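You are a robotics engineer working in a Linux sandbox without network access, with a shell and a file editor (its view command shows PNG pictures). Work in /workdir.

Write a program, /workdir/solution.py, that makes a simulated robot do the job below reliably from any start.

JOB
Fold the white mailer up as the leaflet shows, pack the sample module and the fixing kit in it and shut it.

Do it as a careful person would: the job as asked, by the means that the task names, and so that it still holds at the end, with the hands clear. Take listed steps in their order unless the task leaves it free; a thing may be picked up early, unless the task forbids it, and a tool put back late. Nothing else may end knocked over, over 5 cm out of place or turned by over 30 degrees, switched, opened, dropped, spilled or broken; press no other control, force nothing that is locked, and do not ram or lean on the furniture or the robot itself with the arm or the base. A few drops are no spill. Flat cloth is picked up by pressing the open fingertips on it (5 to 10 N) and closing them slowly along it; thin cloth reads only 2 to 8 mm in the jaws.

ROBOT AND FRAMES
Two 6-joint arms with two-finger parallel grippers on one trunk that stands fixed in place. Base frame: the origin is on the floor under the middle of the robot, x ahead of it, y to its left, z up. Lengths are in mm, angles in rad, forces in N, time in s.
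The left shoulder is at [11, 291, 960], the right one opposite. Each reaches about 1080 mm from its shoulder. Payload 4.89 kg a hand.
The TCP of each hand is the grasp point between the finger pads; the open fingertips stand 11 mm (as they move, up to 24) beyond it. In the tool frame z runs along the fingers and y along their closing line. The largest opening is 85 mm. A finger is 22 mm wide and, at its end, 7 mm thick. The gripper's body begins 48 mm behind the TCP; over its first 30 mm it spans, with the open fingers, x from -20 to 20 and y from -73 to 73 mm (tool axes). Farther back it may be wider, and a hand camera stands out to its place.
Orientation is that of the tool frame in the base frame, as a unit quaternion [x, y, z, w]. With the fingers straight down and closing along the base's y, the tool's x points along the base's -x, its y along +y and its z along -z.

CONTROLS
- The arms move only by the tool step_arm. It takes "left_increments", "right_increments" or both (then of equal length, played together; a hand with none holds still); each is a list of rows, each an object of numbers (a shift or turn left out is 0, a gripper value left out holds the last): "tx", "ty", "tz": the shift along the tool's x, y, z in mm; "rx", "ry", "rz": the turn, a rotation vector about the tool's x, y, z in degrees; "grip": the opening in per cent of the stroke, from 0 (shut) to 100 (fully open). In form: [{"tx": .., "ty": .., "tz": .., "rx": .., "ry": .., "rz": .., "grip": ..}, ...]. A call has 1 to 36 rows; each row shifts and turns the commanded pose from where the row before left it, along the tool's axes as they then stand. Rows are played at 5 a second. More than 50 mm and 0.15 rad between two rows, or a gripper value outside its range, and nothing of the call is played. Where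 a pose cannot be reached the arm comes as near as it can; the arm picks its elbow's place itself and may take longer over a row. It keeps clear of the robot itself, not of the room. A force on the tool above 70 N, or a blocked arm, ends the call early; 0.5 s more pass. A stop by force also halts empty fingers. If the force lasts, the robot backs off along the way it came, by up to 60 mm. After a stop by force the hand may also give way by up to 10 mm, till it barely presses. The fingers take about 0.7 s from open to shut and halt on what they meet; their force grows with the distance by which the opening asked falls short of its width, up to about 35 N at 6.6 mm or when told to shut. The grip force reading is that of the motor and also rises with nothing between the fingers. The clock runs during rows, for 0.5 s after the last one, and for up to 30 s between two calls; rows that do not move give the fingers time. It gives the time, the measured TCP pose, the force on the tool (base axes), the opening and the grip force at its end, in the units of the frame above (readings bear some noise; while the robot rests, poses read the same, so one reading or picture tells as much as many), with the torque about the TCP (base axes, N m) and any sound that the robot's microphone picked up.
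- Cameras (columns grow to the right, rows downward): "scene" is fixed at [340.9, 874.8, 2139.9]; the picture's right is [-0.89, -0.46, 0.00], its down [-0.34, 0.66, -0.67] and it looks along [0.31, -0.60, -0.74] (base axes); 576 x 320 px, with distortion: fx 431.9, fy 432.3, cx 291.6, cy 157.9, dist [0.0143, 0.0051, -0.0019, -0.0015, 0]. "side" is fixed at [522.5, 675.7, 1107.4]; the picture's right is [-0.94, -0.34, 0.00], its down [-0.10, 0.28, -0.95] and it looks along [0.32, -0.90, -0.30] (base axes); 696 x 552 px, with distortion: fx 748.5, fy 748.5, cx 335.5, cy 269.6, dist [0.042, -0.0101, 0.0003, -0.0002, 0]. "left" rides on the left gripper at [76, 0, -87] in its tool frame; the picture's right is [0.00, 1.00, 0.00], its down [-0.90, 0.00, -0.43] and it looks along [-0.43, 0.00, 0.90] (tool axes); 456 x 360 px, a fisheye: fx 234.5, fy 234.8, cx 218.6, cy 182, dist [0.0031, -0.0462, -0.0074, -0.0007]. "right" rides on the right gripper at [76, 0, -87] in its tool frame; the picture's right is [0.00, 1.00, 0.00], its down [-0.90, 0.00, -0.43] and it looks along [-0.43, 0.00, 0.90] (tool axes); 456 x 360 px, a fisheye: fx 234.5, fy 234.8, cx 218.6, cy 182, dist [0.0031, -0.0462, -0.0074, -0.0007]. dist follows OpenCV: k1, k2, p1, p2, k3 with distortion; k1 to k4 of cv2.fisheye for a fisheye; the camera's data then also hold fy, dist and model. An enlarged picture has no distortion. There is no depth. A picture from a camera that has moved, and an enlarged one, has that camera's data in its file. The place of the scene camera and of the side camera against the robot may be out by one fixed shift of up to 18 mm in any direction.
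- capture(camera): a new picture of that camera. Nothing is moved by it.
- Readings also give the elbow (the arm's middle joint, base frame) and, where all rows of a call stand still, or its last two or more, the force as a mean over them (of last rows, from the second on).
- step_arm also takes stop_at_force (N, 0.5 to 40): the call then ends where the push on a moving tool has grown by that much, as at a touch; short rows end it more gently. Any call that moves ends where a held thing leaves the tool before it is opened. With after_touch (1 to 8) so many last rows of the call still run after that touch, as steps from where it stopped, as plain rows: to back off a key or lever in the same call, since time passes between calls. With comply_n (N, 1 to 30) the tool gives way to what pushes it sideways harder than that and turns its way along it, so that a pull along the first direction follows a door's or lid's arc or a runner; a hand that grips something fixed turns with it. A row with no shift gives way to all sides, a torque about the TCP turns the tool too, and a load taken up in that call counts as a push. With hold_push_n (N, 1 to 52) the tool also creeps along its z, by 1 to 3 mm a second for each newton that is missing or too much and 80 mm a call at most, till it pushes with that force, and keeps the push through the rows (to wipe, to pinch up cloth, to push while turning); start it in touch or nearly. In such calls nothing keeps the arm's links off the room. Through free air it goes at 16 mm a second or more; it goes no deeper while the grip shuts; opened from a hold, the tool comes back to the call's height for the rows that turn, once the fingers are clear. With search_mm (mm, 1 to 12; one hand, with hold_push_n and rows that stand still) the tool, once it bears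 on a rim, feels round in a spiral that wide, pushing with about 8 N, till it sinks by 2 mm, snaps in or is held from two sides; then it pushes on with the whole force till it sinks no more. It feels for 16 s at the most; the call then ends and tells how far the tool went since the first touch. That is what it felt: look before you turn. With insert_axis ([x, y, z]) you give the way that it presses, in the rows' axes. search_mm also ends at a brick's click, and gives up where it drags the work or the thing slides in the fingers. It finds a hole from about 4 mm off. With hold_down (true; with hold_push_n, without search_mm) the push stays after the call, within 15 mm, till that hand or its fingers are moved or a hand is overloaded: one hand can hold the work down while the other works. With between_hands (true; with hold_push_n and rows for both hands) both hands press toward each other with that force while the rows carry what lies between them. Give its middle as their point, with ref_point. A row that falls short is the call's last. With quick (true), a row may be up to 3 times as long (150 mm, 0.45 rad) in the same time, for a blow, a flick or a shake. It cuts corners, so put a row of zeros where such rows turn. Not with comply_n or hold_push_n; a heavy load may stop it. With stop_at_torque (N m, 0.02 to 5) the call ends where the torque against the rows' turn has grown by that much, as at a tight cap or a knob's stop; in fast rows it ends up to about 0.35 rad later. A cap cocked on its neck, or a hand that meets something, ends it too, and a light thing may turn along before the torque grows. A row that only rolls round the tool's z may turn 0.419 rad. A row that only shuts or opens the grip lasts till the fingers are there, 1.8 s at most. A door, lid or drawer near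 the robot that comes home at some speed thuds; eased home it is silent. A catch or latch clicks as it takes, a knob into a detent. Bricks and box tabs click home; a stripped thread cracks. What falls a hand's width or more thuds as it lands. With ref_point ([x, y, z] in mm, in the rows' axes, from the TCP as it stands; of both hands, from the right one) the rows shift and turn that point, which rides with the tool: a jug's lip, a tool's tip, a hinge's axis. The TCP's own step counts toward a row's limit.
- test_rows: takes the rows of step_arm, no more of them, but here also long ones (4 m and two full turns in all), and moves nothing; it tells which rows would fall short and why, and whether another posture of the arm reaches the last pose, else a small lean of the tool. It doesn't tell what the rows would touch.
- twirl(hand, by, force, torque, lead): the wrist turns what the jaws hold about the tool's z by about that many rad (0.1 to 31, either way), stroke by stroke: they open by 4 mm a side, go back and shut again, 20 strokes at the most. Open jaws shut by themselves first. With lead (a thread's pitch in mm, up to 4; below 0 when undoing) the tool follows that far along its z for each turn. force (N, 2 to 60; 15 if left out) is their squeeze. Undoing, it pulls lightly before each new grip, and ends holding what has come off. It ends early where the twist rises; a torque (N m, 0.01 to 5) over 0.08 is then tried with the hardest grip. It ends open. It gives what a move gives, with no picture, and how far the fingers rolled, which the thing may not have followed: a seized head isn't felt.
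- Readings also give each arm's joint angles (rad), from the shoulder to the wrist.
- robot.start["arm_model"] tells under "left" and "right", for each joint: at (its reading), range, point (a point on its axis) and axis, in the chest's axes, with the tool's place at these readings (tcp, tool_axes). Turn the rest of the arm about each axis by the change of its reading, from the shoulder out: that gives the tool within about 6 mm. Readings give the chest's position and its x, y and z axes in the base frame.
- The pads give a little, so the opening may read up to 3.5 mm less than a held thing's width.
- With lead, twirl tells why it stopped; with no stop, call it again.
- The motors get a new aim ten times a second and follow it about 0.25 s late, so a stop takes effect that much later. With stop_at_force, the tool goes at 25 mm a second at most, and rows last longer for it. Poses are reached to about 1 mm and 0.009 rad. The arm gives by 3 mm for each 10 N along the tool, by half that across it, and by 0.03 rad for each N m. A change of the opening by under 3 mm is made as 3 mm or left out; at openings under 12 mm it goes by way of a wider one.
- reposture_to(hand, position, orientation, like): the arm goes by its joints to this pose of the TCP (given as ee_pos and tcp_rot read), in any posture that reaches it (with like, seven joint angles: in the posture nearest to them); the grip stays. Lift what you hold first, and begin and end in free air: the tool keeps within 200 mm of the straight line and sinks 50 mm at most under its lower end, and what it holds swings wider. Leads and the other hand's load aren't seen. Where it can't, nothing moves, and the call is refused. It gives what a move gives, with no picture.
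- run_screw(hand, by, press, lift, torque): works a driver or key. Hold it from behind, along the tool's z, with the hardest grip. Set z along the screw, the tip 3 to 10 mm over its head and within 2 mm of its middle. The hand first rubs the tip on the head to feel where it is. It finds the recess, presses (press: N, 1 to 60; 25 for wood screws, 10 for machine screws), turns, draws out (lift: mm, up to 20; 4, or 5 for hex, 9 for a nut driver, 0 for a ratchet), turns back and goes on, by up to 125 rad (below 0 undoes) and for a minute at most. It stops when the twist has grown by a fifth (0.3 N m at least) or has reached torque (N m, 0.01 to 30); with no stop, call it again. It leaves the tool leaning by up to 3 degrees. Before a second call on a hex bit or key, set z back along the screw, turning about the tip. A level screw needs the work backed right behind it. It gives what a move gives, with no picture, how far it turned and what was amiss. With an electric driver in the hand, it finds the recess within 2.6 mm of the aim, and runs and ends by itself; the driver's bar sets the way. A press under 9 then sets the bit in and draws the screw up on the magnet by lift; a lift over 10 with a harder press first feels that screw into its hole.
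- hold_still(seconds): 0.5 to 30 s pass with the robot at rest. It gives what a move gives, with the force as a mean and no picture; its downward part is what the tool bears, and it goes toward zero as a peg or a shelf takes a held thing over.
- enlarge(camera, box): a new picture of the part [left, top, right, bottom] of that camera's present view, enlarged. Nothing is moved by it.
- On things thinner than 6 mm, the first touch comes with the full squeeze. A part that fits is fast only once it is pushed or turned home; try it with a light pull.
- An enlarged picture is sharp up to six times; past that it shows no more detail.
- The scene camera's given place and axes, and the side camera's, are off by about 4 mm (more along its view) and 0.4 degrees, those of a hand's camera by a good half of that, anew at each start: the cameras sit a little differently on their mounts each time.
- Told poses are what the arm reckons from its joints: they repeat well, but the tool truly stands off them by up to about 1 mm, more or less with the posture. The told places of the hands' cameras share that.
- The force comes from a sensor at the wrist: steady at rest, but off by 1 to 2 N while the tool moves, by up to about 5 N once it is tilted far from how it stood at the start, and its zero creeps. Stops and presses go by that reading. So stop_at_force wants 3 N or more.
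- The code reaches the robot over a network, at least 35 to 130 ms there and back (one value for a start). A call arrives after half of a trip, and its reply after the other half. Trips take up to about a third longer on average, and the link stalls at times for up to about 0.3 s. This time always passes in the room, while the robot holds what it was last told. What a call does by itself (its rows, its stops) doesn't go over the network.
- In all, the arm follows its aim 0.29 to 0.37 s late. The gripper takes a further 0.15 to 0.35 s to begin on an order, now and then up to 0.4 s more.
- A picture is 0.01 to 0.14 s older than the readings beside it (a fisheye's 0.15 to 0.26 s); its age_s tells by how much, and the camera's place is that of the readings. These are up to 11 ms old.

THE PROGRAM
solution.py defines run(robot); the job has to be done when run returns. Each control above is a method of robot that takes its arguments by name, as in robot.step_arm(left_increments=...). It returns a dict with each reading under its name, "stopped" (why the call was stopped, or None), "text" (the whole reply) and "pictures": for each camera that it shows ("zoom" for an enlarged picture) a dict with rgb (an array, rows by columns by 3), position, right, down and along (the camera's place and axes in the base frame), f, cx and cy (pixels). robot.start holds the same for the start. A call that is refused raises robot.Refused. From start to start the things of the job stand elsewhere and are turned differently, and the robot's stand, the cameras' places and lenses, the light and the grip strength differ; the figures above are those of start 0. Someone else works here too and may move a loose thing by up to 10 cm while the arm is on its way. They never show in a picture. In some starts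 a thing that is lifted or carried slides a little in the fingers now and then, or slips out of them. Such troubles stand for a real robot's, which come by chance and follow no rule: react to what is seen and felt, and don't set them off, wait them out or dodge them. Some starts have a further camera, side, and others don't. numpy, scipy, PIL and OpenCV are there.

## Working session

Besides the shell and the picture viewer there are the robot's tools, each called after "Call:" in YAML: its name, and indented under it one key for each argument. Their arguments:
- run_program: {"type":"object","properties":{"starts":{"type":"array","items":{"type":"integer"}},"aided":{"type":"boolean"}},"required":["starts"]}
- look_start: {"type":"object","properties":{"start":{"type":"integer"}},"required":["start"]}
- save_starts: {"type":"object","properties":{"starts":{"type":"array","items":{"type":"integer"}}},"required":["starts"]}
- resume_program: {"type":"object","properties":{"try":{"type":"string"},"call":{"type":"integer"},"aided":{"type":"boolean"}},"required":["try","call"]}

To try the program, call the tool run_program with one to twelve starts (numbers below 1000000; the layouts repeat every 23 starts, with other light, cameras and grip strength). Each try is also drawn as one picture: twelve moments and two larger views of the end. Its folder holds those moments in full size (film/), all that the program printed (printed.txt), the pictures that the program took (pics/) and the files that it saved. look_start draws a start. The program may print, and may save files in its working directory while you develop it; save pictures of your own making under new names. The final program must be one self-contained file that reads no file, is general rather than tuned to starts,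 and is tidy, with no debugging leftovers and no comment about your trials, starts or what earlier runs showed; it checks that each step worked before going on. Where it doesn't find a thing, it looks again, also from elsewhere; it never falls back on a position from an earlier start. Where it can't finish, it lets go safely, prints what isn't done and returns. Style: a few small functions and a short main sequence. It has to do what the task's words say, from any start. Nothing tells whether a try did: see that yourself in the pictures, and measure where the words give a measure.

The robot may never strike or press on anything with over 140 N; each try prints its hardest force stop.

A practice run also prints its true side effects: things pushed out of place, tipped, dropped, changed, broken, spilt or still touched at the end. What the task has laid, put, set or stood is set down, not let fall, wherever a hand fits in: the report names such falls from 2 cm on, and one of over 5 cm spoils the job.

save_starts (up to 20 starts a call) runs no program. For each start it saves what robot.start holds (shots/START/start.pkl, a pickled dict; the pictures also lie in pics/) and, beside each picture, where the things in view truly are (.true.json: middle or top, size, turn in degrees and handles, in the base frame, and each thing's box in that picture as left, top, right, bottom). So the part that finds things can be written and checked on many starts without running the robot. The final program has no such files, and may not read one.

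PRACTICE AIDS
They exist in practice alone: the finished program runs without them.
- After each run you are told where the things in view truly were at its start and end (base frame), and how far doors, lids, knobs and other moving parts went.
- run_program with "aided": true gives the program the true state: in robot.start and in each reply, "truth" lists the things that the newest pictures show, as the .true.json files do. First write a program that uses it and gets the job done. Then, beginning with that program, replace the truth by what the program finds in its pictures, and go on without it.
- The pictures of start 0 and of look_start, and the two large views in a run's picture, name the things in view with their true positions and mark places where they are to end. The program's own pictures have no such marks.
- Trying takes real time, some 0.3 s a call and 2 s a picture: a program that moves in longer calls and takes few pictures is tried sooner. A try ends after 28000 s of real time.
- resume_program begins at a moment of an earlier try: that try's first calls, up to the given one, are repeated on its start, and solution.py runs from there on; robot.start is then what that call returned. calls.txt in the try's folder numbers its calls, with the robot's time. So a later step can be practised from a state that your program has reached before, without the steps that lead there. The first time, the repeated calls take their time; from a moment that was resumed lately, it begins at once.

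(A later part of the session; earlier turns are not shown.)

```bash
cd /workdir && ls && wc -l src/*.py && cat mk.sh && cat src/a_base.py
```

```text
exp
fake.py
ids.py
lib.py
mk.sh
model.py
pics
runs
seg.sh
shots
solution.py
src
src_038
src_ok037
start0
tmp
  225 src/a_base.py
  209 src/b_see.py
  107 src/d_push.py
   71 src/dev.py
  257 src/e_fold.py
  114 src/f_pack.py
   91 src/g_lid.py
   60 src/h_main.py
 1134 total
#!/bin/bash
# mk.sh final | mk.sh FIRST LAST [run folder to take the state from]
cd /workdir
if [ "$1" = final ]; then cat src/[a-z]_*.py > solution.py
else cat src/[a-z]_*.py src/dev.py > solution.py
python3 - "$@" <<'P'
import sys, json
first, last = int(sys.argv[1]), int(sys.argv[2]); state = None
if len(sys.argv) > 3:
    src = open('solution.py').read(); import re
    names = re.findall(r'^    \("([^"]+)", \w+', src.split('STEPS = [')[1].split('\n]')[0], re.M)
    line = [l for l in open(f'runs/{sys.argv[3]}/log.txt') if l.startswith('STEP ' + names[first] + ' {')][0]
    state = json.loads(line[line.index('{'):]); print('resume at call', state['call'], names[first])
open('solution.py', 'a').write(f'def run(robot): run_steps(robot, {first}, {last}, {state!r})\n')
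P
fi
python3 -c "import ast;ast.parse(open('solution.py').read())"
"""Folds the white mailer, packs the sample module and the fixing kit in it and shuts it.

The box's own frame has its origin under the middle of its floor, u to its right, v toward its lid and z up.
Lengths are in mm and angles in degrees.
"""
import re
from collections import namedtuple
from itertools import product

import cv2
import numpy as np
from scipy.ndimage import map_coordinates
from scipy.optimize import least_squares
from scipy.spatial.transform import Rotation

HANDS = ("left", "right")
OTHER = {"left": "right", "right": "left"}
SIDE = {"left": 1, "right": -1}
SHOULDERS = {"left": 60 + 420j, "right": 60 - 420j}  # first joints of the arms, as x + y * 1j
REACH = 885  # from there, with the fingers straight down
TABLE = 740  # height of the packing table
WORK_Y = -60  # where along the table the box is folded
UP = np.array([0.0, 0.0, 1.0])

# A pose of a hand: the point between its fingertips, its tool axes and its opening.
Pose = namedtuple("Pose", "tip axes width")


class Trouble(Exception):
    """A step did not work."""


def require(condition, complaint):
    if not condition:
        raise Trouble(complaint)


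# ---------------------------------------------------------------- geometry

def unit(vector):
    return np.asarray(vector, float) / np.linalg.norm(vector)


def cos(degrees):
    return np.cos(np.radians(degrees))


def sin(degrees):
    return np.sin(np.radians(degrees))


def wrap(degrees):
    return (degrees + 180) % 360 - 180


def finger_length(width):
    """How far the fingertips stand beyond the TCP at this opening."""
    return np.sqrt(57.5**2 - (width / 2 - 5.7) ** 2) - 33


def shifted(pose, by):
    return pose._replace(tip=pose.tip + by)


def drawn_back(pose, distance):
    return shifted(pose, -distance * pose.axes[:, 2])


def at_height(pose, height):
    return shifted(pose, (TABLE + height - pose.tip[2]) * UP)


class Frame:
    """A place, turned about the vertical by yaw and then about its own second axis by roll."""

    def __init__(self, origin, yaw, roll=0):
        self.origin, self.yaw = np.array(origin, float), wrap(yaw)
        self.axes = Rotation.from_euler("ZY", (yaw, roll), degrees=True).as_matrix()

    def points(self, local):
        return self.origin + np.array(local) @ self.axes.T

    def point(self, *local):
        return self.points(local)

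    def pose(self, tip, wrist, camera, width=0):
        """The fingertips at tip, the wrist and the camera in the given directions from them."""
        z = -unit(self.axes @ wrist)
        y = unit(np.cross(z, self.axes @ camera))
        return Pose(self.point(*tip), np.column_stack([np.cross(y, z), y, z]), width)

    def near(self, other, distance, turn):
        return np.linalg.norm(self.origin - other.origin) < distance and abs(wrap(self.yaw - other.yaw)) < turn


def upright(x, y, height, yaw=0, width=0):
    """The fingers straight down, so high above the table; the camera looks along yaw."""
    return Frame((x, y, TABLE), yaw).pose((0, 0, height), UP, (-1, 0, 0), width)


def between(start, end, step, turn):
    """Poses on the straight way to end, at most step mm and turn degrees apart."""
    spin = Rotation.from_matrix(start.axes.T @ end.axes).as_rotvec()
    count = int(max(np.linalg.norm(end.tip - start.tip) / step, np.degrees(np.linalg.norm(spin)) / turn)) + 1
    return [Pose(start.tip + part * (end.tip - start.tip), start.axes @ Rotation.from_rotvec(part * spin).as_matrix(),
                 start.width + part * (end.width - start.width)) for part in np.arange(1, count + 1) / count]


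# ---------------------------------------------------------------- moving

class Bot:
    """Moves the hands through poses. Keeps the newest readings and what is known of the table and the box."""

    def __init__(self, robot):
        self.robot, self.reading = robot, robot.start
        self.aim = {hand: self.pose(hand) for hand in HANDS}
        self.camera_errors = np.zeros((2, 7))
        self.edge = 600  # x of the table's front edge; a rough figure till it has been seen
        self.ends = self.box = self.holder = None
        self.clicked = False

    def call(self, control, **arguments):
        try:
            reply = getattr(self.robot, control)(**arguments)
        except self.robot.Refused as refusal:
            raise Trouble(str(refusal)) from refusal
        if "left_ee_pos" in reply:
            self.reading = reply
        self.clicked |= "click" in reply["text"]
        return reply

    def wait(self, seconds):
        self.call("hold_still", seconds=seconds)

    def width(self, hand):
        return self.reading[hand + "_grip_width"]

    def force(self, hand):
        return np.array(self.reading[hand + "_ft_force"])

    def has_card(self, hand):
        return self.aim[hand].width == 0 and 1 < self.width(hand) < 5

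    def pose(self, hand, width=None):
        """The measured pose, as it would be at the given opening."""
        width = min(85, self.width(hand)) if width is None else width
        axes = Rotation.from_quat(self.reading[hand + "_tcp_rot"]).as_matrix()
        return Pose(self.reading[hand + "_ee_pos"] + finger_length(width) * axes[:, 2], axes, width)

    def rows(self, hand, poses):
        rows = []
        for pose in poses:
            last = self.aim[hand]
            shift = drawn_back(pose, finger_length(pose.width)).tip - drawn_back(last, finger_length(last.width)).tip
            spin = Rotation.from_matrix(last.axes.T @ pose.axes).as_rotvec(degrees=True)
            row = dict(zip(("tx", "ty", "tz", "rx", "ry", "rz"), map(float, [*last.axes.T @ shift, *spin])))
            if pose.width != last.width:
                row["grip"] = float(np.clip(pose.width / 0.85, 0, 100))
            rows.append(row)
            self.aim[hand] = pose
        return rows

    def play(self, paths, **options):
        """Plays one pose a row. Tells whether a touch that was asked for ended the call."""
        count = max(map(len, paths.values()))
        paths = {hand: path + path[-1:] * (count - len(path)) for hand, path in paths.items()}
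        first = 0
        while first < count:
            rows = {hand + "_increments": self.rows(hand, path[first:first + 36]) for hand, path in paths.items()}
            stopped = self.call("step_arm", **rows, **options)["stopped"]
            for hand in paths:
                self.follow(hand, stopped or "hold_push_n" in options)
            if not stopped:
                first += 36
            elif "as was asked" in stopped:
                return True
            elif "left the tool" in stopped:
                first += min(int(re.search(r"row (\d+)", stopped)[1]), count - first - 1, 36) or 1
            else:
                raise Trouble(stopped)
        return False

    def follow(self, hand, interrupted):
        """Takes the measured pose as the aim where the robot has done so, or where the free hand is off its aim."""
        aim = self.aim[hand]
        now = self.pose(hand, aim.width)
        off = np.linalg.norm(now.tip - aim.tip) + 40 * np.linalg.norm(now.axes - aim.axes)
        if interrupted or off > 20 or off > 3.5 and np.linalg.norm(self.force(hand)) < 5:
            self.aim[hand] = now
        require(interrupted or off <= 20, f"the {hand} hand did not get to where it was sent")

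    def path(self, hand, poses, step=38, turn=8):
        path = [self.aim[hand]]
        for pose in poses:
            path += between(path[-1], pose, step, turn)
        return path[1:]

    def move(self, hand, *poses, step=38, turn=8, **options):
        return self.play({hand: self.path(hand, poses, step, turn)}, **options)

    def move_both(self, poses):
        self.play({hand: self.path(hand, [pose]) for hand, pose in zip(HANDS, poses)})


# Where the hands look from: x from the table's edge, y outward from the work, height and inward turn.
LOOKOUTS = [(-70, 330, 290, 0), (110, 300, 260, 70), (-30, 200, 260, -20)]


def lookout(bot, hand, number=0, width=0):
    x, y, height, turn = LOOKOUTS[number]
    return upright(bot.edge + x, WORK_Y + y * SIDE[hand], height, -turn * SIDE[hand], width)


def go_rest(bot, hand, *by_way_of):
    bot.move(hand, *by_way_of, lookout(bot, hand))


def withdraw(bot, hand):
    """Lets go of any card and takes the hand out of the work, the way that its fingers point."""
    pose = bot.aim[hand]
    if pose.tip[2] < TABLE + 250:
        pose = shifted(pose, 5 * UP)._replace(width=min(pose.width + 25, 85) if bot.width(hand) > 1 else 0)
        bot.move(hand, pose)
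        bot.move(hand, drawn_back(pose, 100), at_height(drawn_back(pose, 100), 270))
    go_rest(bot, hand)
```

```bash
cd /workdir && cat src/b_see.py
```

```text
# ---------------------------------------------------------------- seeing

def colour_mask(rgb, colour):
    """Where the green mat shows, or a thing of the given colour together with the print on it."""
    red, green, blue = cv2.split(cv2.GaussianBlur(np.float32(rgb), (0, 0), 0.6))
    mask = np.uint8({"green": (red < 0.72 * green) & (blue < 1.15 * green) & (green - red > 15),
                     "orange": (red > 1.2 * green) & (blue < 0.75 * green) & (red - blue > 25),
                     "blue": (blue > 1.35 * green) & (blue > 1.8 * red) & (blue - green > 15)}[colour])
    if colour != "green":
        joined = cv2.morphologyEx(mask, cv2.MORPH_CLOSE, np.ones((5, 5)))
        for contour in cv2.findContours(joined, cv2.RETR_EXTERNAL, cv2.CHAIN_APPROX_SIMPLE)[0]:
            cv2.fillConvexPoly(mask, cv2.convexHull(contour), 1)
    return mask


class View:
    """Where a hand's fisheye camera sees one colour.

    The error holds the camera's shift and turn on its mount, and by how many pixels its rims bleed.
    """

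    def __init__(self, picture, colour, error, edge):
        self.camera, self.error, self.edge, self.eye = picture, error, edge, picture["position"]
        self.axes = np.column_stack([picture[axis] for axis in ("right", "down", "along")])
        mask = colour_mask(picture["rgb"], colour)
        inside, outside = (cv2.distanceTransform(part, cv2.DIST_L2, 5) for part in (mask, 1 - mask))
        self.from_rim = np.clip(inside - outside + 0.5 - mask, -99, 99)
        brightness = cv2.blur(picture["rgb"].max(2), (3, 3))
        self.dark = cv2.dilate(np.uint8((brightness < 0.3 * np.percentile(brightness, 90)) & (mask == 0)), np.ones((5, 5)))

    def project(self, points):
        """The rows and columns of these points of the room, and how many mm a pixel spans there."""
        local = (points - self.eye) @ self.axes
        x, y, z = np.moveaxis(local + self.error[:3] + np.cross(self.error[3:6] / 600, local), -1, 0)
        radius = np.hypot(x, y) + 1e-9
        angle = np.arctan2(radius, z)
        scale = angle * np.polyval([*self.camera["dist"][::-1], 1], np.minimum(angle, 1.3) ** 2) / radius
        pixels = self.camera["cy"] - 0.5 + self.camera["fy"] * scale * y, self.camera["cx"] - 0.5 + self.camera["f"] * scale * x
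        return pixels, np.hypot(radius, z) / self.camera["f"]

    def depth(self, points):
        """By how many mm the points appear inside the colour's rim (below 0: outside it)."""
        pixels, span = self.project(points)
        return (map_coordinates(self.from_rim, pixels, order=1, cval=-99) + self.error[6]) * span

    def is_blind(self, points):
        """Whether the points lie outside the picture or behind one of the black grippers."""
        return map_coordinates(self.dark, self.project(points)[0], order=0, cval=1) > 0

    def on_table(self, points):
        """The places of the table's plane that lie behind the points."""
        return self.eye + (points - self.eye) * (self.eye[2] - TABLE) / (self.eye[2] - points[..., 2:])


def look(bot, hands=HANDS, colour="green"):
    bot.wait(0.5)
    return [View(bot.call("capture", camera=hand)["pictures"][hand], colour, bot.camera_errors[HANDS.index(hand)], bot.edge)
            for hand in hands]


def shows(views, points):
    """For each point, whether any view has its colour there. Where the mat shows, nothing is in the way."""
    return np.any([view.depth(points) > 0 for view in views], 0)


def dotted(corners, spacing=8):
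    """Points along the line through the corners."""
    return np.vstack([np.linspace(start, end, int(np.linalg.norm(end - start) / spacing) + 1, endpoint=False)
                      for start, end in zip(corners, corners[1:])])


def flat_shape(line, *walls):
    """Card that lies on the table, given by the right half of its outline. Walls (v from, v to, height) hide some of it."""
    half = dotted(np.array([(u, v, 1.4) for u, v in line]))
    points = np.vstack([half, half * (-1, 1, 1)])

    def outline(view, place):
        u, v, z = np.linspace(points, (view.eye - place.origin) @ place.axes, 80).T
        return points[~np.any([(abs(u) < 148) & (near < v) & (v < far) & (z < top) for near, far, top in walls] + [z < 0], (0, 2))]
    return outline


def block_shape(length, width, height):
    """A block, whose outline depends on where it is seen from."""
    corners = np.array([(u * length / 2, v * width / 2, z) for u in (-1, 1) for v in (-1, 1) for z in (0, height)])

    def outline(view, place):
        order = cv2.convexHull(np.float32(view.on_table(place.points(corners))[:, :2]), returnPoints=False)[:, 0]
        return dotted(corners[[*order, order[0]]], 4)
    return outline


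FRONT_LINE = [(12, -118.5), (95, -118.5), (119, -114), (143.5, -100), (143.5, -56)]
SIDE_LINE = [(146, -55), (163, -55), (170, -51), (232.3, -48.3), (233.5, 0), (232.3, 48.3), (170, 51), (163, 55), (146, 55)]
LID_LINE = [(143.5, 56), (143.5, 100), (119, 114), (96, 119), (116, 133), (142.7, 166), (142.7, 197.5), (87, 217), (82.5, 224),
            (82.5, 262), (76, 276), (62, 282.5), (0, 282.5)]
FLAT = flat_shape(FRONT_LINE + SIDE_LINE + LID_LINE)
BACK_UP = flat_shape(FRONT_LINE + SIDE_LINE, (40, 75, 230))
ENDS_UP = flat_shape(SIDE_LINE, (40, 75, 230), (-72, -50, 66))


def tray_shape(view, place):
    points = block_shape(199, 111, 68)(view, place)
    return points[(points[:, 1] < 45) | (points[:, 2] < 55)]  # the lid rises from the rest


def sighted(view, shape, place):
    """The points of the shape's outline that should show in the view against the mat."""
    points = shape(view, place)
    there = place.points(points)
    return points[(view.on_table(there)[:, 0] > view.edge + 10) & ~view.is_blind(there)]


def misfits(views, outlines, height, places):
    """How far the outlines' points appear off the colour's rim, for any number of places (x, y, yaw)."""
    x, y, yaw = np.moveaxis(np.asarray(places), -1, 0)[..., None]
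    results = []
    for view, points in zip(views, outlines):
        u, v, z = points.T
        there = np.broadcast_arrays(x + u * cos(yaw) - v * sin(yaw), y + u * sin(yaw) + v * cos(yaw), height + z)
        results.append(view.depth(np.stack(there, -1)))
    return np.concatenate(results, -1)


def search(views, shape, place, reach, turn):
    """The place within reach and turn of this one where the shape's outline best follows the colour's rim."""
    for step, twist in ((15, 8), (6, 3), (2.5, 1)):
        outlines = [points[::len(points) // 60 + 1] for points in (sighted(view, shape, place) for view in views)]
        shifts, turns = np.arange(-reach, reach + 1, step), np.arange(-turn, turn + 0.1, twist)
        places = (*place.origin[:2], place.yaw) + np.stack(np.meshgrid(shifts, shifts, turns), -1).reshape(-1, 3)
        costs = [np.minimum(abs(misfits(views, outlines, place.origin[2], part)), 1.5 * step).sum(-1)
                 for part in np.array_split(places, len(places) // 4000 + 1)]
        x, y, yaw = places[np.argmin(np.concatenate(costs))]
        place, reach, turn = Frame((x, y, place.origin[2]), yaw), 2 * step, 2 * twist
    return place


def refine(views, shape, place, errors=np.zeros((0, 7))):
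    """The best place near this one, and the share of the outline that fits. Given camera errors are corrected too."""
    outlines = [sighted(view, shape, place) for view in views]

    def residuals(values):
        errors[:] = values[3:].reshape(-1, 7)
        misses = misfits(views, outlines, place.origin[2], values[:3])
        return np.r_[misses / np.hypot(1, misses / 2.5), 2 * values[3:]]
    values = least_squares(residuals, np.r_[place.origin[:2], place.yaw, errors.ravel()]).x
    fitting = abs(residuals(values)[:sum(map(len, outlines))]) < 2
    return Frame((*values[:2], place.origin[2]), values[2]), fitting.sum() / max(len(fitting), 30)


def locate(views, shape, guesses, reach, turn):
    """The best fit round any of the guesses, and its share. A very good fit ends the search."""
    fits = []
    for guess in guesses:
        fits.append(refine(views, shape, search(views, shape, guess, reach, turn)))
        if fits[-1][1] > 0.85:
            break
    return max(fits, key=lambda fit: fit[1])


def table_map(views, xs, ys, height=0):
    """A picture from above, with a row for each x and a column for each y, of where the views' colour shows."""
    return np.uint8(shows(views, np.stack(np.meshgrid(xs, ys, TABLE + height, indexing="ij"), -1)[:, :, 0]))


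def survey(bot):
    """Finds the table's edge and ends and the flat blank, and from the blank how the cameras sit on the hands."""
    views = []
    for number in range(len(LOOKOUTS))[::-1]:
        bot.move_both([lookout(bot, hand, number) for hand in HANDS])
        views += look(bot)
    xs, ys = np.arange(400, 1100, 2), np.arange(-1000, 700, 10)
    mat = table_map(views, xs, ys)
    columns = mat.sum(0) > 60
    require(columns.any(), "the table is not in view")
    bot.edge, bot.ends = np.median(xs[mat[:, columns].argmax(0)]), ys[columns][[0, -1]]
    bot.camera_errors[:] = 0
    place, _ = locate(views, FLAT, [Frame((bot.edge + 200, WORK_Y - 140, TABLE), yaw) for yaw in range(0, 360, 24)], 270, 8)
    bot.box, share = refine(views, FLAT, place, bot.camera_errors)
    require(share > 0.65, "the flat blank was not found")


def find_box(bot, shape):
    """Looks for the box from one lookout after the other. Gives the views in which it was found."""
    guesses = [Frame(bot.box.origin + (x, y, 0), bot.box.yaw) for x, y in product((0, 60, -60, 120, -120), repeat=2)]
    for number in range(len(LOOKOUTS)):
        if number:
            bot.move_both([lookout(bot, hand, number) for hand in HANDS])
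        views = look(bot)
        if number:
            bot.move_both([lookout(bot, hand) for hand in HANDS])
        place, share = locate(views, shape, guesses, 30, 40)
        if share > 0.65:
            bot.box = place
            return views
    raise Trouble("the box was not found")


def confirm_box(bot, shape, hand):
    """Checks with the resting hand's camera that the box is where it is taken to be."""
    place, share = refine(look(bot, [hand]), shape, bot.box)
    require(share > 0.65 and place.near(bot.box, 10, 4), "the box has moved")


def is_clear(views, box, points):
    """Whether the mat shows through most of these points of the box's frame."""
    return shows(views, box.points(points)).mean() > 0.6
```

```bash
cd /workdir && cat src/d_push.py
```

```text
# ---------------------------------------------------------------- sliding the flat blank

# Points of the blank as u + v * 1j: its centre of weight, its outermost corners, and its inner corners (nooks)
# with the way that each one opens.
WEIGHT, WEIGHT_SPREAD = 55j, 145
EXTREMES = np.array([235 + 50j, 235 - 50j, 143 - 110j, 143 + 197j, 75 + 282j])
EXTREMES = np.r_[EXTREMES, -EXTREMES.conj()]
NOOKS = [(155 + 66j, 45), (155 - 66j, -45), (128 + 122j, 5), (95 + 229j, 35)]
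NOOKS += [(-place.conjugate(), 180 - way) for place, way in NOOKS]
CLEARED = {"left": WORK_Y + 290, "right": WORK_Y - 520}  # the stretch of the table that is cleared for the blank


def spun(degrees):
    return np.exp(1j * np.radians(degrees))


def can_draw(hand, track):
    """How far along the track the hand gets. Fingertips that are slid away from their shoulder dig into the mat."""
    distance = abs(track - SHOULDERS[hand])
    return np.logical_and.accumulate((distance[..., 1:] < REACH) & (np.diff(distance) < 5), -1)


def pushes(place, heading, edge):
    """Where pushing in each nook would take blanks at these places and headings, the finger's way, and the cost of it.

    The axes of the results are: blank, nook, direction of the push, length of the push.
    """
    nook, opening = (np.array(column)[:, None, None] for column in zip(*NOOKS))
    slant, length = np.linspace(-48, 48, 7)[:, None], np.arange(0, 330, 15)
    force, arm = -spun(opening + slant), nook - WEIGHT
    rate = (arm.conj() * force).imag / WEIGHT_SPREAD**2 + 1e-9
    turn = np.exp(1j * rate * length / abs(force + 1j * rate * arm))
    place, heading = np.reshape([place, heading], (2, -1, 1, 1, 1))
    weight = place + heading * (WEIGHT + force * (turn - 1) / (1j * rate))
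    heading = heading * turn
    place = weight - heading * WEIGHT
    finger = place + heading * nook
    corners = place + heading * EXTREMES.reshape(-1, 1, 1, 1, 1)
    trespasses = (edge + 50 - weight.real, CLEARED["right"] - corners.imag.min(0), corners.imag.max(0) - CLEARED["left"],
                  np.minimum(corners.real - edge - 365, WORK_Y - 150 - corners.imag).max(0))  # the leaflet's corner of the table
    safe = np.all([depth <= np.maximum(depth[..., :1] + 2, 0) for depth in trespasses], 0) & (finger.real > edge + 25)
    track = np.concatenate([(finger + 16 * heading * spun(opening))[..., :1], finger], -1)
    allowed = np.logical_and.accumulate(safe & np.any([can_draw(hand, track) for hand in HANDS], 0), -1)
    return place, heading, track, np.where(allowed & (length > 20), 1 + length / 500 + (slant / 100) ** 2, np.inf)


def lid_misfit(place, heading, edge, spare):
    """By how many mm the blank misses lying with a corner of its lid over the table's edge, with some to spare."""
    corner = (place + heading * (-np.sign(heading.real) * 41 + 255j)).real
    weight = (place + heading * WEIGHT).real
    slant = np.degrees(np.arctan2(heading.imag, abs(heading.real)))
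    misses = (corner - edge + 12, edge + 15 - weight, 3 * (abs(slant - 25) - 20), (abs(place.imag - WORK_Y) - 150) / 3)
    return sum(np.maximum(miss + spare, 0) for miss in misses)


def plan_push(box, edge):
    """The hand and the fingertip's way for the first of a few pushes that bring the blank to the edge."""
    place, heading, tracks, cost = pushes(complex(*box.origin[:2]), spun(box.yaw), edge)
    require(np.isfinite(cost).any(), "the blank is out of reach")
    first, plans = np.arange(cost.size).reshape(cost.shape), []
    for _ in range(4):
        place, heading, first, cost = (np.broadcast_to(part, cost.shape)[np.isfinite(cost)] for part in (place, heading, first, cost))
        if not len(cost) or plans and cost.min() > min(plans)[0]:
            break
        misfit = lid_misfit(place, heading, edge, 25)
        total = cost + misfit / 40 + 3 * (lid_misfit(place, heading, edge, 6) > 0)
        plans.append((total.min(), first[total.argmin()]))
        order = np.argsort(cost + misfit / 300)
        cells = np.round([place.real / 30, place.imag / 40, np.angle(heading, deg=True) / 10]).T @ (1e6, 1e3, 1)
        kept = order[np.sort(np.unique(cells[order], return_index=True)[1])[:200]]
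        place, heading, _, further = pushes(place[kept], heading[kept], edge)
        first, cost = first[kept].reshape(-1, 1, 1, 1), cost[kept].reshape(-1, 1, 1, 1) + further
    *way, length = np.unravel_index(min(plans)[1], tracks[..., 1:].shape)
    track = tracks[tuple(way)][:length + 2]
    return min(HANDS, key=lambda hand: (not can_draw(hand, track).all(), abs(track - SHOULDERS[hand]).max())), track


def push_along(bot, hand, track):
    """Draws the shut fingertips along the mat. They bear on it lightly, else they would climb onto the card."""
    start = upright(track[0].real, track[0].imag, 0)
    bot.move(hand, at_height(start, 120), at_height(start, 30))
    confirm_box(bot, FLAT, OTHER[hand])
    bot.move(hand, at_height(start, 8))
    unloaded = bot.force(hand)[2]
    require(bot.move(hand, at_height(start, -8), step=2, stop_at_force=4), "the fingertips did not meet the mat")
    mat = bot.aim[hand].tip[2]
    height = mat - 2 - TABLE
    bot.move(hand, at_height(bot.aim[hand], height))
    for first in range(1, len(track), 4):
        way = [upright(point.real, point.imag, height) for point in track[first:first + 4]]
        if bot.move(hand, *way, step=8, stop_at_force=20) or bot.pose(hand).tip[2] > mat + 2:
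            break
        height += np.clip((bot.force(hand)[2] - unloaded - 6) / 3, -1, 1)
    bot.move(hand, shifted(bot.aim[hand], 10 * UP), step=5)
    go_rest(bot, hand, shifted(bot.aim[hand], 140 * UP))


def slide_to_edge(bot):
    """Pushes the blank by its inner corners till a corner of its lid lies over the table's edge."""
    for _ in range(8):
        find_box(bot, FLAT)
        if lid_misfit(complex(*bot.box.origin[:2]), spun(bot.box.yaw), bot.edge, 0) == 0:
            return
        push_along(bot, *plan_push(bot.box, bot.edge))
    raise Trouble("the blank could not be slid to the table's edge")
```

```bash
cd /workdir && cat src/e_fold.py
```

```text
# ---------------------------------------------------------------- raising the back wall and the front wall

def edge_hand(box):
    """The hand on whose side the box has its nearer end."""
    return "right" if cos(box.yaw) < 0 else "left"


def hold_down(bot, hand, pose):
    """Presses the fingertips on the card at pose and leaves them pressing."""
    bot.move(hand, drawn_back(pose, 110), shifted(pose, 5 * UP))
    bot.play({hand: [bot.aim[hand]] * 7}, hold_push_n=20, hold_down=True, insert_axis=list(pose.axes.T @ -UP))
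    require(bot.force(hand)[2] > 10, "the hand found nothing to hold down")


def let_up(bot, hand):
    pose = shifted(bot.aim[hand], 12 * UP)
    go_rest(bot, hand, pose, drawn_back(pose, 130))


def behind_wall(crease, along, angle, radius, slope):
    """The shut fingers against the outer face of a wall that is raised by angle, the hand rising at slope."""
    gap = 1.4 + 11 * abs(cos(angle - slope))
    tip = (radius * cos(angle) + gap * sin(angle), along, 1.5 + radius * sin(angle) - gap * cos(angle))
    return crease.pose(tip, (cos(slope), 0, sin(slope)), (sin(slope), 0, -cos(slope)))


def sweep(crease, keys):
    """Poses along the arc through keys of (along, angle, radius, slope)."""
    poses = []
    for start, end in zip(keys, keys[1:]):
        count = int(max(abs(end[1] - start[1]) / 6, abs(end[2] - start[2]) / 16)) + 1
        poses += [behind_wall(crease, *key) for key in np.linspace(start, end, count + 1)[1:]]
    return poses


def scoop(bot, hand, crease, under, length):
    """Brings the fingertips from above round the end of an overhanging flap to the pose under it."""
    outside = shifted(under, crease.axes[:, 0] * (length + 25 - (under.tip - crease.origin) @ crease.axes[:, 0]))
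    bot.move(hand, shifted(outside, 130 * UP), outside)
    require(not bot.move(hand, under, step=15, stop_at_force=15), "the fingertips did not get under the card")


def raise_back_wall(bot):
    """Lifts the lid by its overhanging corner and bends the back wall far over, so that it springs back upright."""
    slide_to_edge(bot)
    box = bot.box
    hand = edge_hand(box)
    crease, side = Frame(box.point(0, 54, 0), box.yaw + 90), SIDE[hand]
    keys = [(55 * side, -3, 205, 26), (55 * side, 45, 205, 26), (35 * side, 75, 100, 40), (10 * side, 126, 100, 88),
            (10 * side, 132, 52, 88), (10 * side, 158, 52, 88), (10 * side, 120, 52, 82), (10 * side, 70, 52, 35)]
    hold_down(bot, OTHER[hand], box.pose((0, -30, 9.6), (0, -sin(38), cos(38)), (0, -1, 0)))
    confirm_box(bot, FLAT, hand)
    scoop(bot, hand, crease, behind_wall(crease, *keys[0]), 229)
    bot.move(hand, *sweep(crease, keys[:4]))
    let_up(bot, OTHER[hand])
    bot.move(hand, *sweep(crease, keys[3:6]))
    bot.wait(6)
    bot.move(hand, *sweep(crease, keys[5:]))
    go_rest(bot, hand, drawn_back(bot.aim[hand], 120))
    views = find_box(bot, BACK_UP)
    require(is_clear(views, bot.box, [(75 * side, v, 0) for v in (95, 110, 125)]), "the back wall does not stand")


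def carry_by_lid(bot, hand, goal):
    """Takes the upright lid by its faces and sets the box down at goal."""
    box = bot.box
    frames = [Frame(box.origin + part * (goal.origin - box.origin), box.yaw + part * wrap(goal.yaw - box.yaw))
              for part in np.linspace(0, 1, 8)]
    way = [frame.pose((0, 50, 190), UP, (-SIDE[hand], 0, 0)) for frame in frames]
    opened = way[0]._replace(width=80)
    bot.move(hand, at_height(opened, 290), at_height(opened, 250))
    confirm_box(bot, BACK_UP, OTHER[hand])
    require(not bot.move(hand, opened, stop_at_force=6), "the fingers came down on the lid")
    bot.move(hand, way[0])
    require(bot.has_card(hand), "the lid is not between the fingers")
    bot.move(hand, *[shifted(pose, 35 * UP) for pose in way])
    bot.move(hand, way[-1], step=12)
    bot.move(hand, way[-1]._replace(width=70))
    go_rest(bot, hand, at_height(bot.aim[hand], 290))
    bot.box = goal


def raise_front_wall(bot):
    """Turns the box till one end of its front wall lies over the table's edge, and bends that wall far over."""
    find_box(bot, BACK_UP)
    hand = edge_hand(bot.box)
    side = SIDE[hand]
    goal = Frame((bot.edge + 70, WORK_Y, TABLE), -90 + 25 * side)
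    for _ in range(2):
        if not bot.box.near(goal, 14, 6):
            carry_by_lid(bot, hand, goal)
            find_box(bot, BACK_UP)
    box = bot.box
    require(box.near(goal, 14, 6), "the front wall does not lie over the table's edge")
    crease = Frame(box.point(0, -54, 0), box.yaw - 90)
    keys = [(-55 * side, -10, 48, 30), (-55 * side, 70, 50, 30), (-55 * side, 124, 50, 55), (-45 * side, 152, 50, 72),
            (-45 * side, 120, 50, 60), (-45 * side, 65, 50, 35)]
    hold_down(bot, OTHER[hand], box.pose((55 * side, 27, 8), (1.1 * side, -0.1, 1), (0, -1, 0)))
    confirm_box(bot, BACK_UP, hand)
    scoop(bot, hand, crease, behind_wall(crease, *keys[0]), 65)
    bot.move(hand, *sweep(crease, keys[:4]))
    bot.wait(4)
    bot.move(hand, *sweep(crease, keys[3:]))
    bot.move(hand, drawn_back(bot.aim[hand], 60))
    let_up(bot, OTHER[hand])
    go_rest(bot, hand)
    views = find_box(bot, ENDS_UP)
    require(is_clear(views, bot.box, [(u * side, -95, 0) for u in (70, 90, 110)]), "the front wall does not stand")


# ---------------------------------------------------------------- folding the sides, while one hand has the front wall

def from_side(box, hand, tip, slope, width=0, swing=0):
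    """The hand at its own side of the box, rising at slope. The first figure of tip counts outward from the middle."""
    side = -SIDE[hand]
    wrist = (side * cos(slope) * cos(swing), cos(slope) * sin(swing), sin(slope))
    return box.pose((side * tip[0], *tip[1:]), wrist, (side * sin(swing), -cos(swing), 0), width)


def beside(box, hand):
    return from_side(box, hand, (215, -60, 170), 45)


def on_side(hand, points):
    """Points of the box's frame at this hand's side."""
    return np.multiply(points, (-SIDE[hand], 1, 1))


def front_hold(box, hand, width=0, lean=15):
    """Where a hand takes the front wall by its faces, away from the other hand's side."""
    along = np.array((0, -sin(lean), cos(lean)))
    return box.pose((-45 * SIDE[hand], -54, 1.5) + 14 * along, along - (0.2 * SIDE[hand], 0, 0), (-SIDE[hand], 0, 0), width)


def take_front_wall(bot, hand, lean=15):
    opened = drawn_back(front_hold(bot.box, hand, 60, lean), 7)
    bot.move(hand, shifted(drawn_back(opened, 80), 110 * UP), drawn_back(opened, 80), drawn_back(opened, 55))
    require(not bot.move(hand, opened, stop_at_force=8), "the fingers came down on the front wall")
    bot.move(hand, front_hold(bot.box, hand, 0, lean))
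    require(bot.has_card(hand), "the front wall is not between the fingers")


def let_go(bot, then):
    """The hand that has the box opens, draws back and goes on to that pose."""
    hand, bot.holder = bot.holder, None
    bot.move(hand, drawn_back(bot.aim[hand]._replace(width=44), 3))
    bot.move(hand, drawn_back(bot.aim[hand], 90), then)


def bring_to_workplace(bot):
    """Takes the box by its front wall and sets it square before the robot."""
    find_box(bot, ENDS_UP)
    take_front_wall(bot, "left")
    bot.box = Frame((bot.edge + 115, WORK_Y, TABLE), -90)
    there = front_hold(bot.box, "left")
    bot.move("left", shifted(bot.aim["left"], 6 * UP), shifted(there, 6 * UP), there, step=20, turn=5)
    require(bot.has_card("left"), "the front wall has slipped from the fingers")
    confirm_box(bot, ENDS_UP, "right")
    bot.holder = "left"


def hold_for(bot, hand, lean=15):
    """Has the other hand hold the front wall, so that this one is free for its own side."""
    holder = OTHER[hand]
    if bot.holder == holder:
        bot.move(holder, front_hold(bot.box, holder, 0, lean), turn=4)
    else:
        take_front_wall(bot, holder, lean)
        if bot.holder:
            let_go(bot, shifted(beside(bot.box, hand), 40 * UP))
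        bot.holder = holder
    bot.move(hand, beside(bot.box, hand))


def fold_round(bot, hand, crease, end, gap, seconds=0):
    """Pushes a flap with an upright crease round onto its panel, so that it springs back square.

    The panel is at the front (end -1) or the back (end 1). The fingertips stop gap short of it.
    """
    track = [(75, -45, 0), (34, -45, 0), (34, -5, 0), (26, 15, 0), (12, 28, 3), (-5, 33, 6), (-22, 32, 9), (-30, gap + 5, 10),
             (-34, gap, 10), (-25, gap + 10, 10), (-5, 37, 6), (25, 39, 0), (75, 39, 0)]
    poses = [from_side(bot.box, hand, np.add(crease, (out, -end * inward, 0)), 32, swing=-end * swing) for out, inward, swing in track]
    bot.move(hand, poses[0])
    bot.move(hand, *poses[1:9], *[poses[8]] * round(5 * seconds), step=12)
    bot.move(hand, *poses[9:], step=20)


def fold_ears(bot, hand):
    hold_for(bot, hand)
    for end in (-1, 1):
        fold_round(bot, hand, (95, 59 * end, 22), end, 17.5)
    bot.move(hand, from_side(bot.box, hand, (185, 70, 100), 45))
    views = look(bot, [hand])
    for end in (-1, 1):
        require(is_clear(views, bot.box, on_side(hand, [(u, 60 * end, 40) for u in (122, 128, 134)])), "an ear still sticks out")
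    bot.move(hand, beside(bot.box, hand))


def leading_finger(box, hand, out, along, height, slope, width):
    """The hand with the inner face of its inner finger's tip at a place measured from the side wall's foot."""
    return from_side(box, hand, (98 + out + width / 2 * sin(slope), along, height - width / 2 * cos(slope)), slope, width)


def raise_side_wall(bot, hand):
    """The other hand tips the box, so that this one gets under its side wall and bends it up."""
    hold_for(bot, hand)
    box, holder, side = bot.box, OTHER[hand], SIDE[hand]
    tipped = Frame(box.point(3 * side, 0, 32), box.yaw, 11 * side)
    keys = [(175, 14), (112, 14), (108, 32), (96, 58), (76, 83), (50, 99), (22, 107), (-6, 108), (40, 100), (80, 75), (105, 48), (160, 55)]
    poses = [leading_finger(box, hand, out, -15, height, 40, 0) for out, height in keys]
    bot.move(hand, shifted(poses[0], 40 * UP), poses[0])
    bot.move(holder, front_hold(tipped, holder), turn=4)
    bot.move(hand, poses[1], step=20)
    bot.move(holder, front_hold(box, holder), turn=4)
    bot.move(hand, *poses[2:8], step=14)
    bot.move(hand, *poses[8:], beside(box, hand), step=30)
    require(is_clear(look(bot, [hand]), box, on_side(hand, [(215, v, 0) for v in (-35, -20, -5)])), "the side wall has not risen")


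def right_back_wall(bot, hand):
    """Pushes the lid forward by its wing, so that the back wall stands as upright as it will."""
    track = [(195, 40, 150), (195, 150, 115), (112, 150, 115), (112, 45, 120), (112, 85, 120), (195, 85, 140)]
    poses = [from_side(bot.box, hand, tip, 30) for tip in track]
    bot.move(hand, *poses[:3])
    bot.move(hand, poses[3], step=18)
    bot.move(hand, *poses[4:], beside(bot.box, hand))


def roll_side_wall(bot, hand):
    """Rolls the inner wall over the ears, pinches it to the outer wall and presses its tabs into their slots."""
    hold_for(bot, hand, lean=0)
    box = bot.box
    if hand == "right":
        right_back_wall(bot, hand)
    lift = [(150, -15, 55, 40, 0), (100, -15, 55, 40, 0), (75, -15, 82, 40, 0), (50, -15, 98, 40, 24), (25, -15, 107, 40, 48)]
    over = [(5, -10, 110, 45, 48), (-18, -5, 105, 55, 48), (-36, -5, 92, 65, 48)]
    down = [(-43, -5, 72, 75, 48), (-44, -5, 55, 85, 48), (-43, -5, 36, 90, 48)]
    lift, over, down = ([leading_finger(box, hand, *key) for key in keys] for keys in (lift, over, down))
    bot.move(hand, lift[0])
    bot.move(hand, *lift[1:], step=14)
    bot.move(hand, *over, step=10)
    bot.move(hand, *down, step=8)
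    bot.move(hand, leading_finger(box, hand, -28, -5, 15, 90, 31), step=4)
    bot.move(hand, leading_finger(box, hand, -14, -5, 19, 90, 17), step=3)
    bot.move(hand, from_side(box, hand, (95, -5, 22), 90, 12), step=1)
    bot.move(hand, from_side(box, hand, (95, -5, 20), 90, 8.5))
    bot.move(hand, from_side(box, hand, (93, -5, 22), 90, 30))
    ridge = from_side(box, hand, (93, -5, 70), 90)
    bot.move(hand, at_height(bot.aim[hand], 95))
    bot.move(hand, at_height(ridge, 95))
    require(not bot.move(hand, at_height(ridge, 72), stop_at_force=10), "the inner wall has not stayed down")
    bot.play({hand: [ridge] * 20}, hold_push_n=22)
    bot.move(hand, at_height(ridge, 150))
    require(bot.clicked, "the side wall's tabs did not click home")
    bot.clicked = False
```

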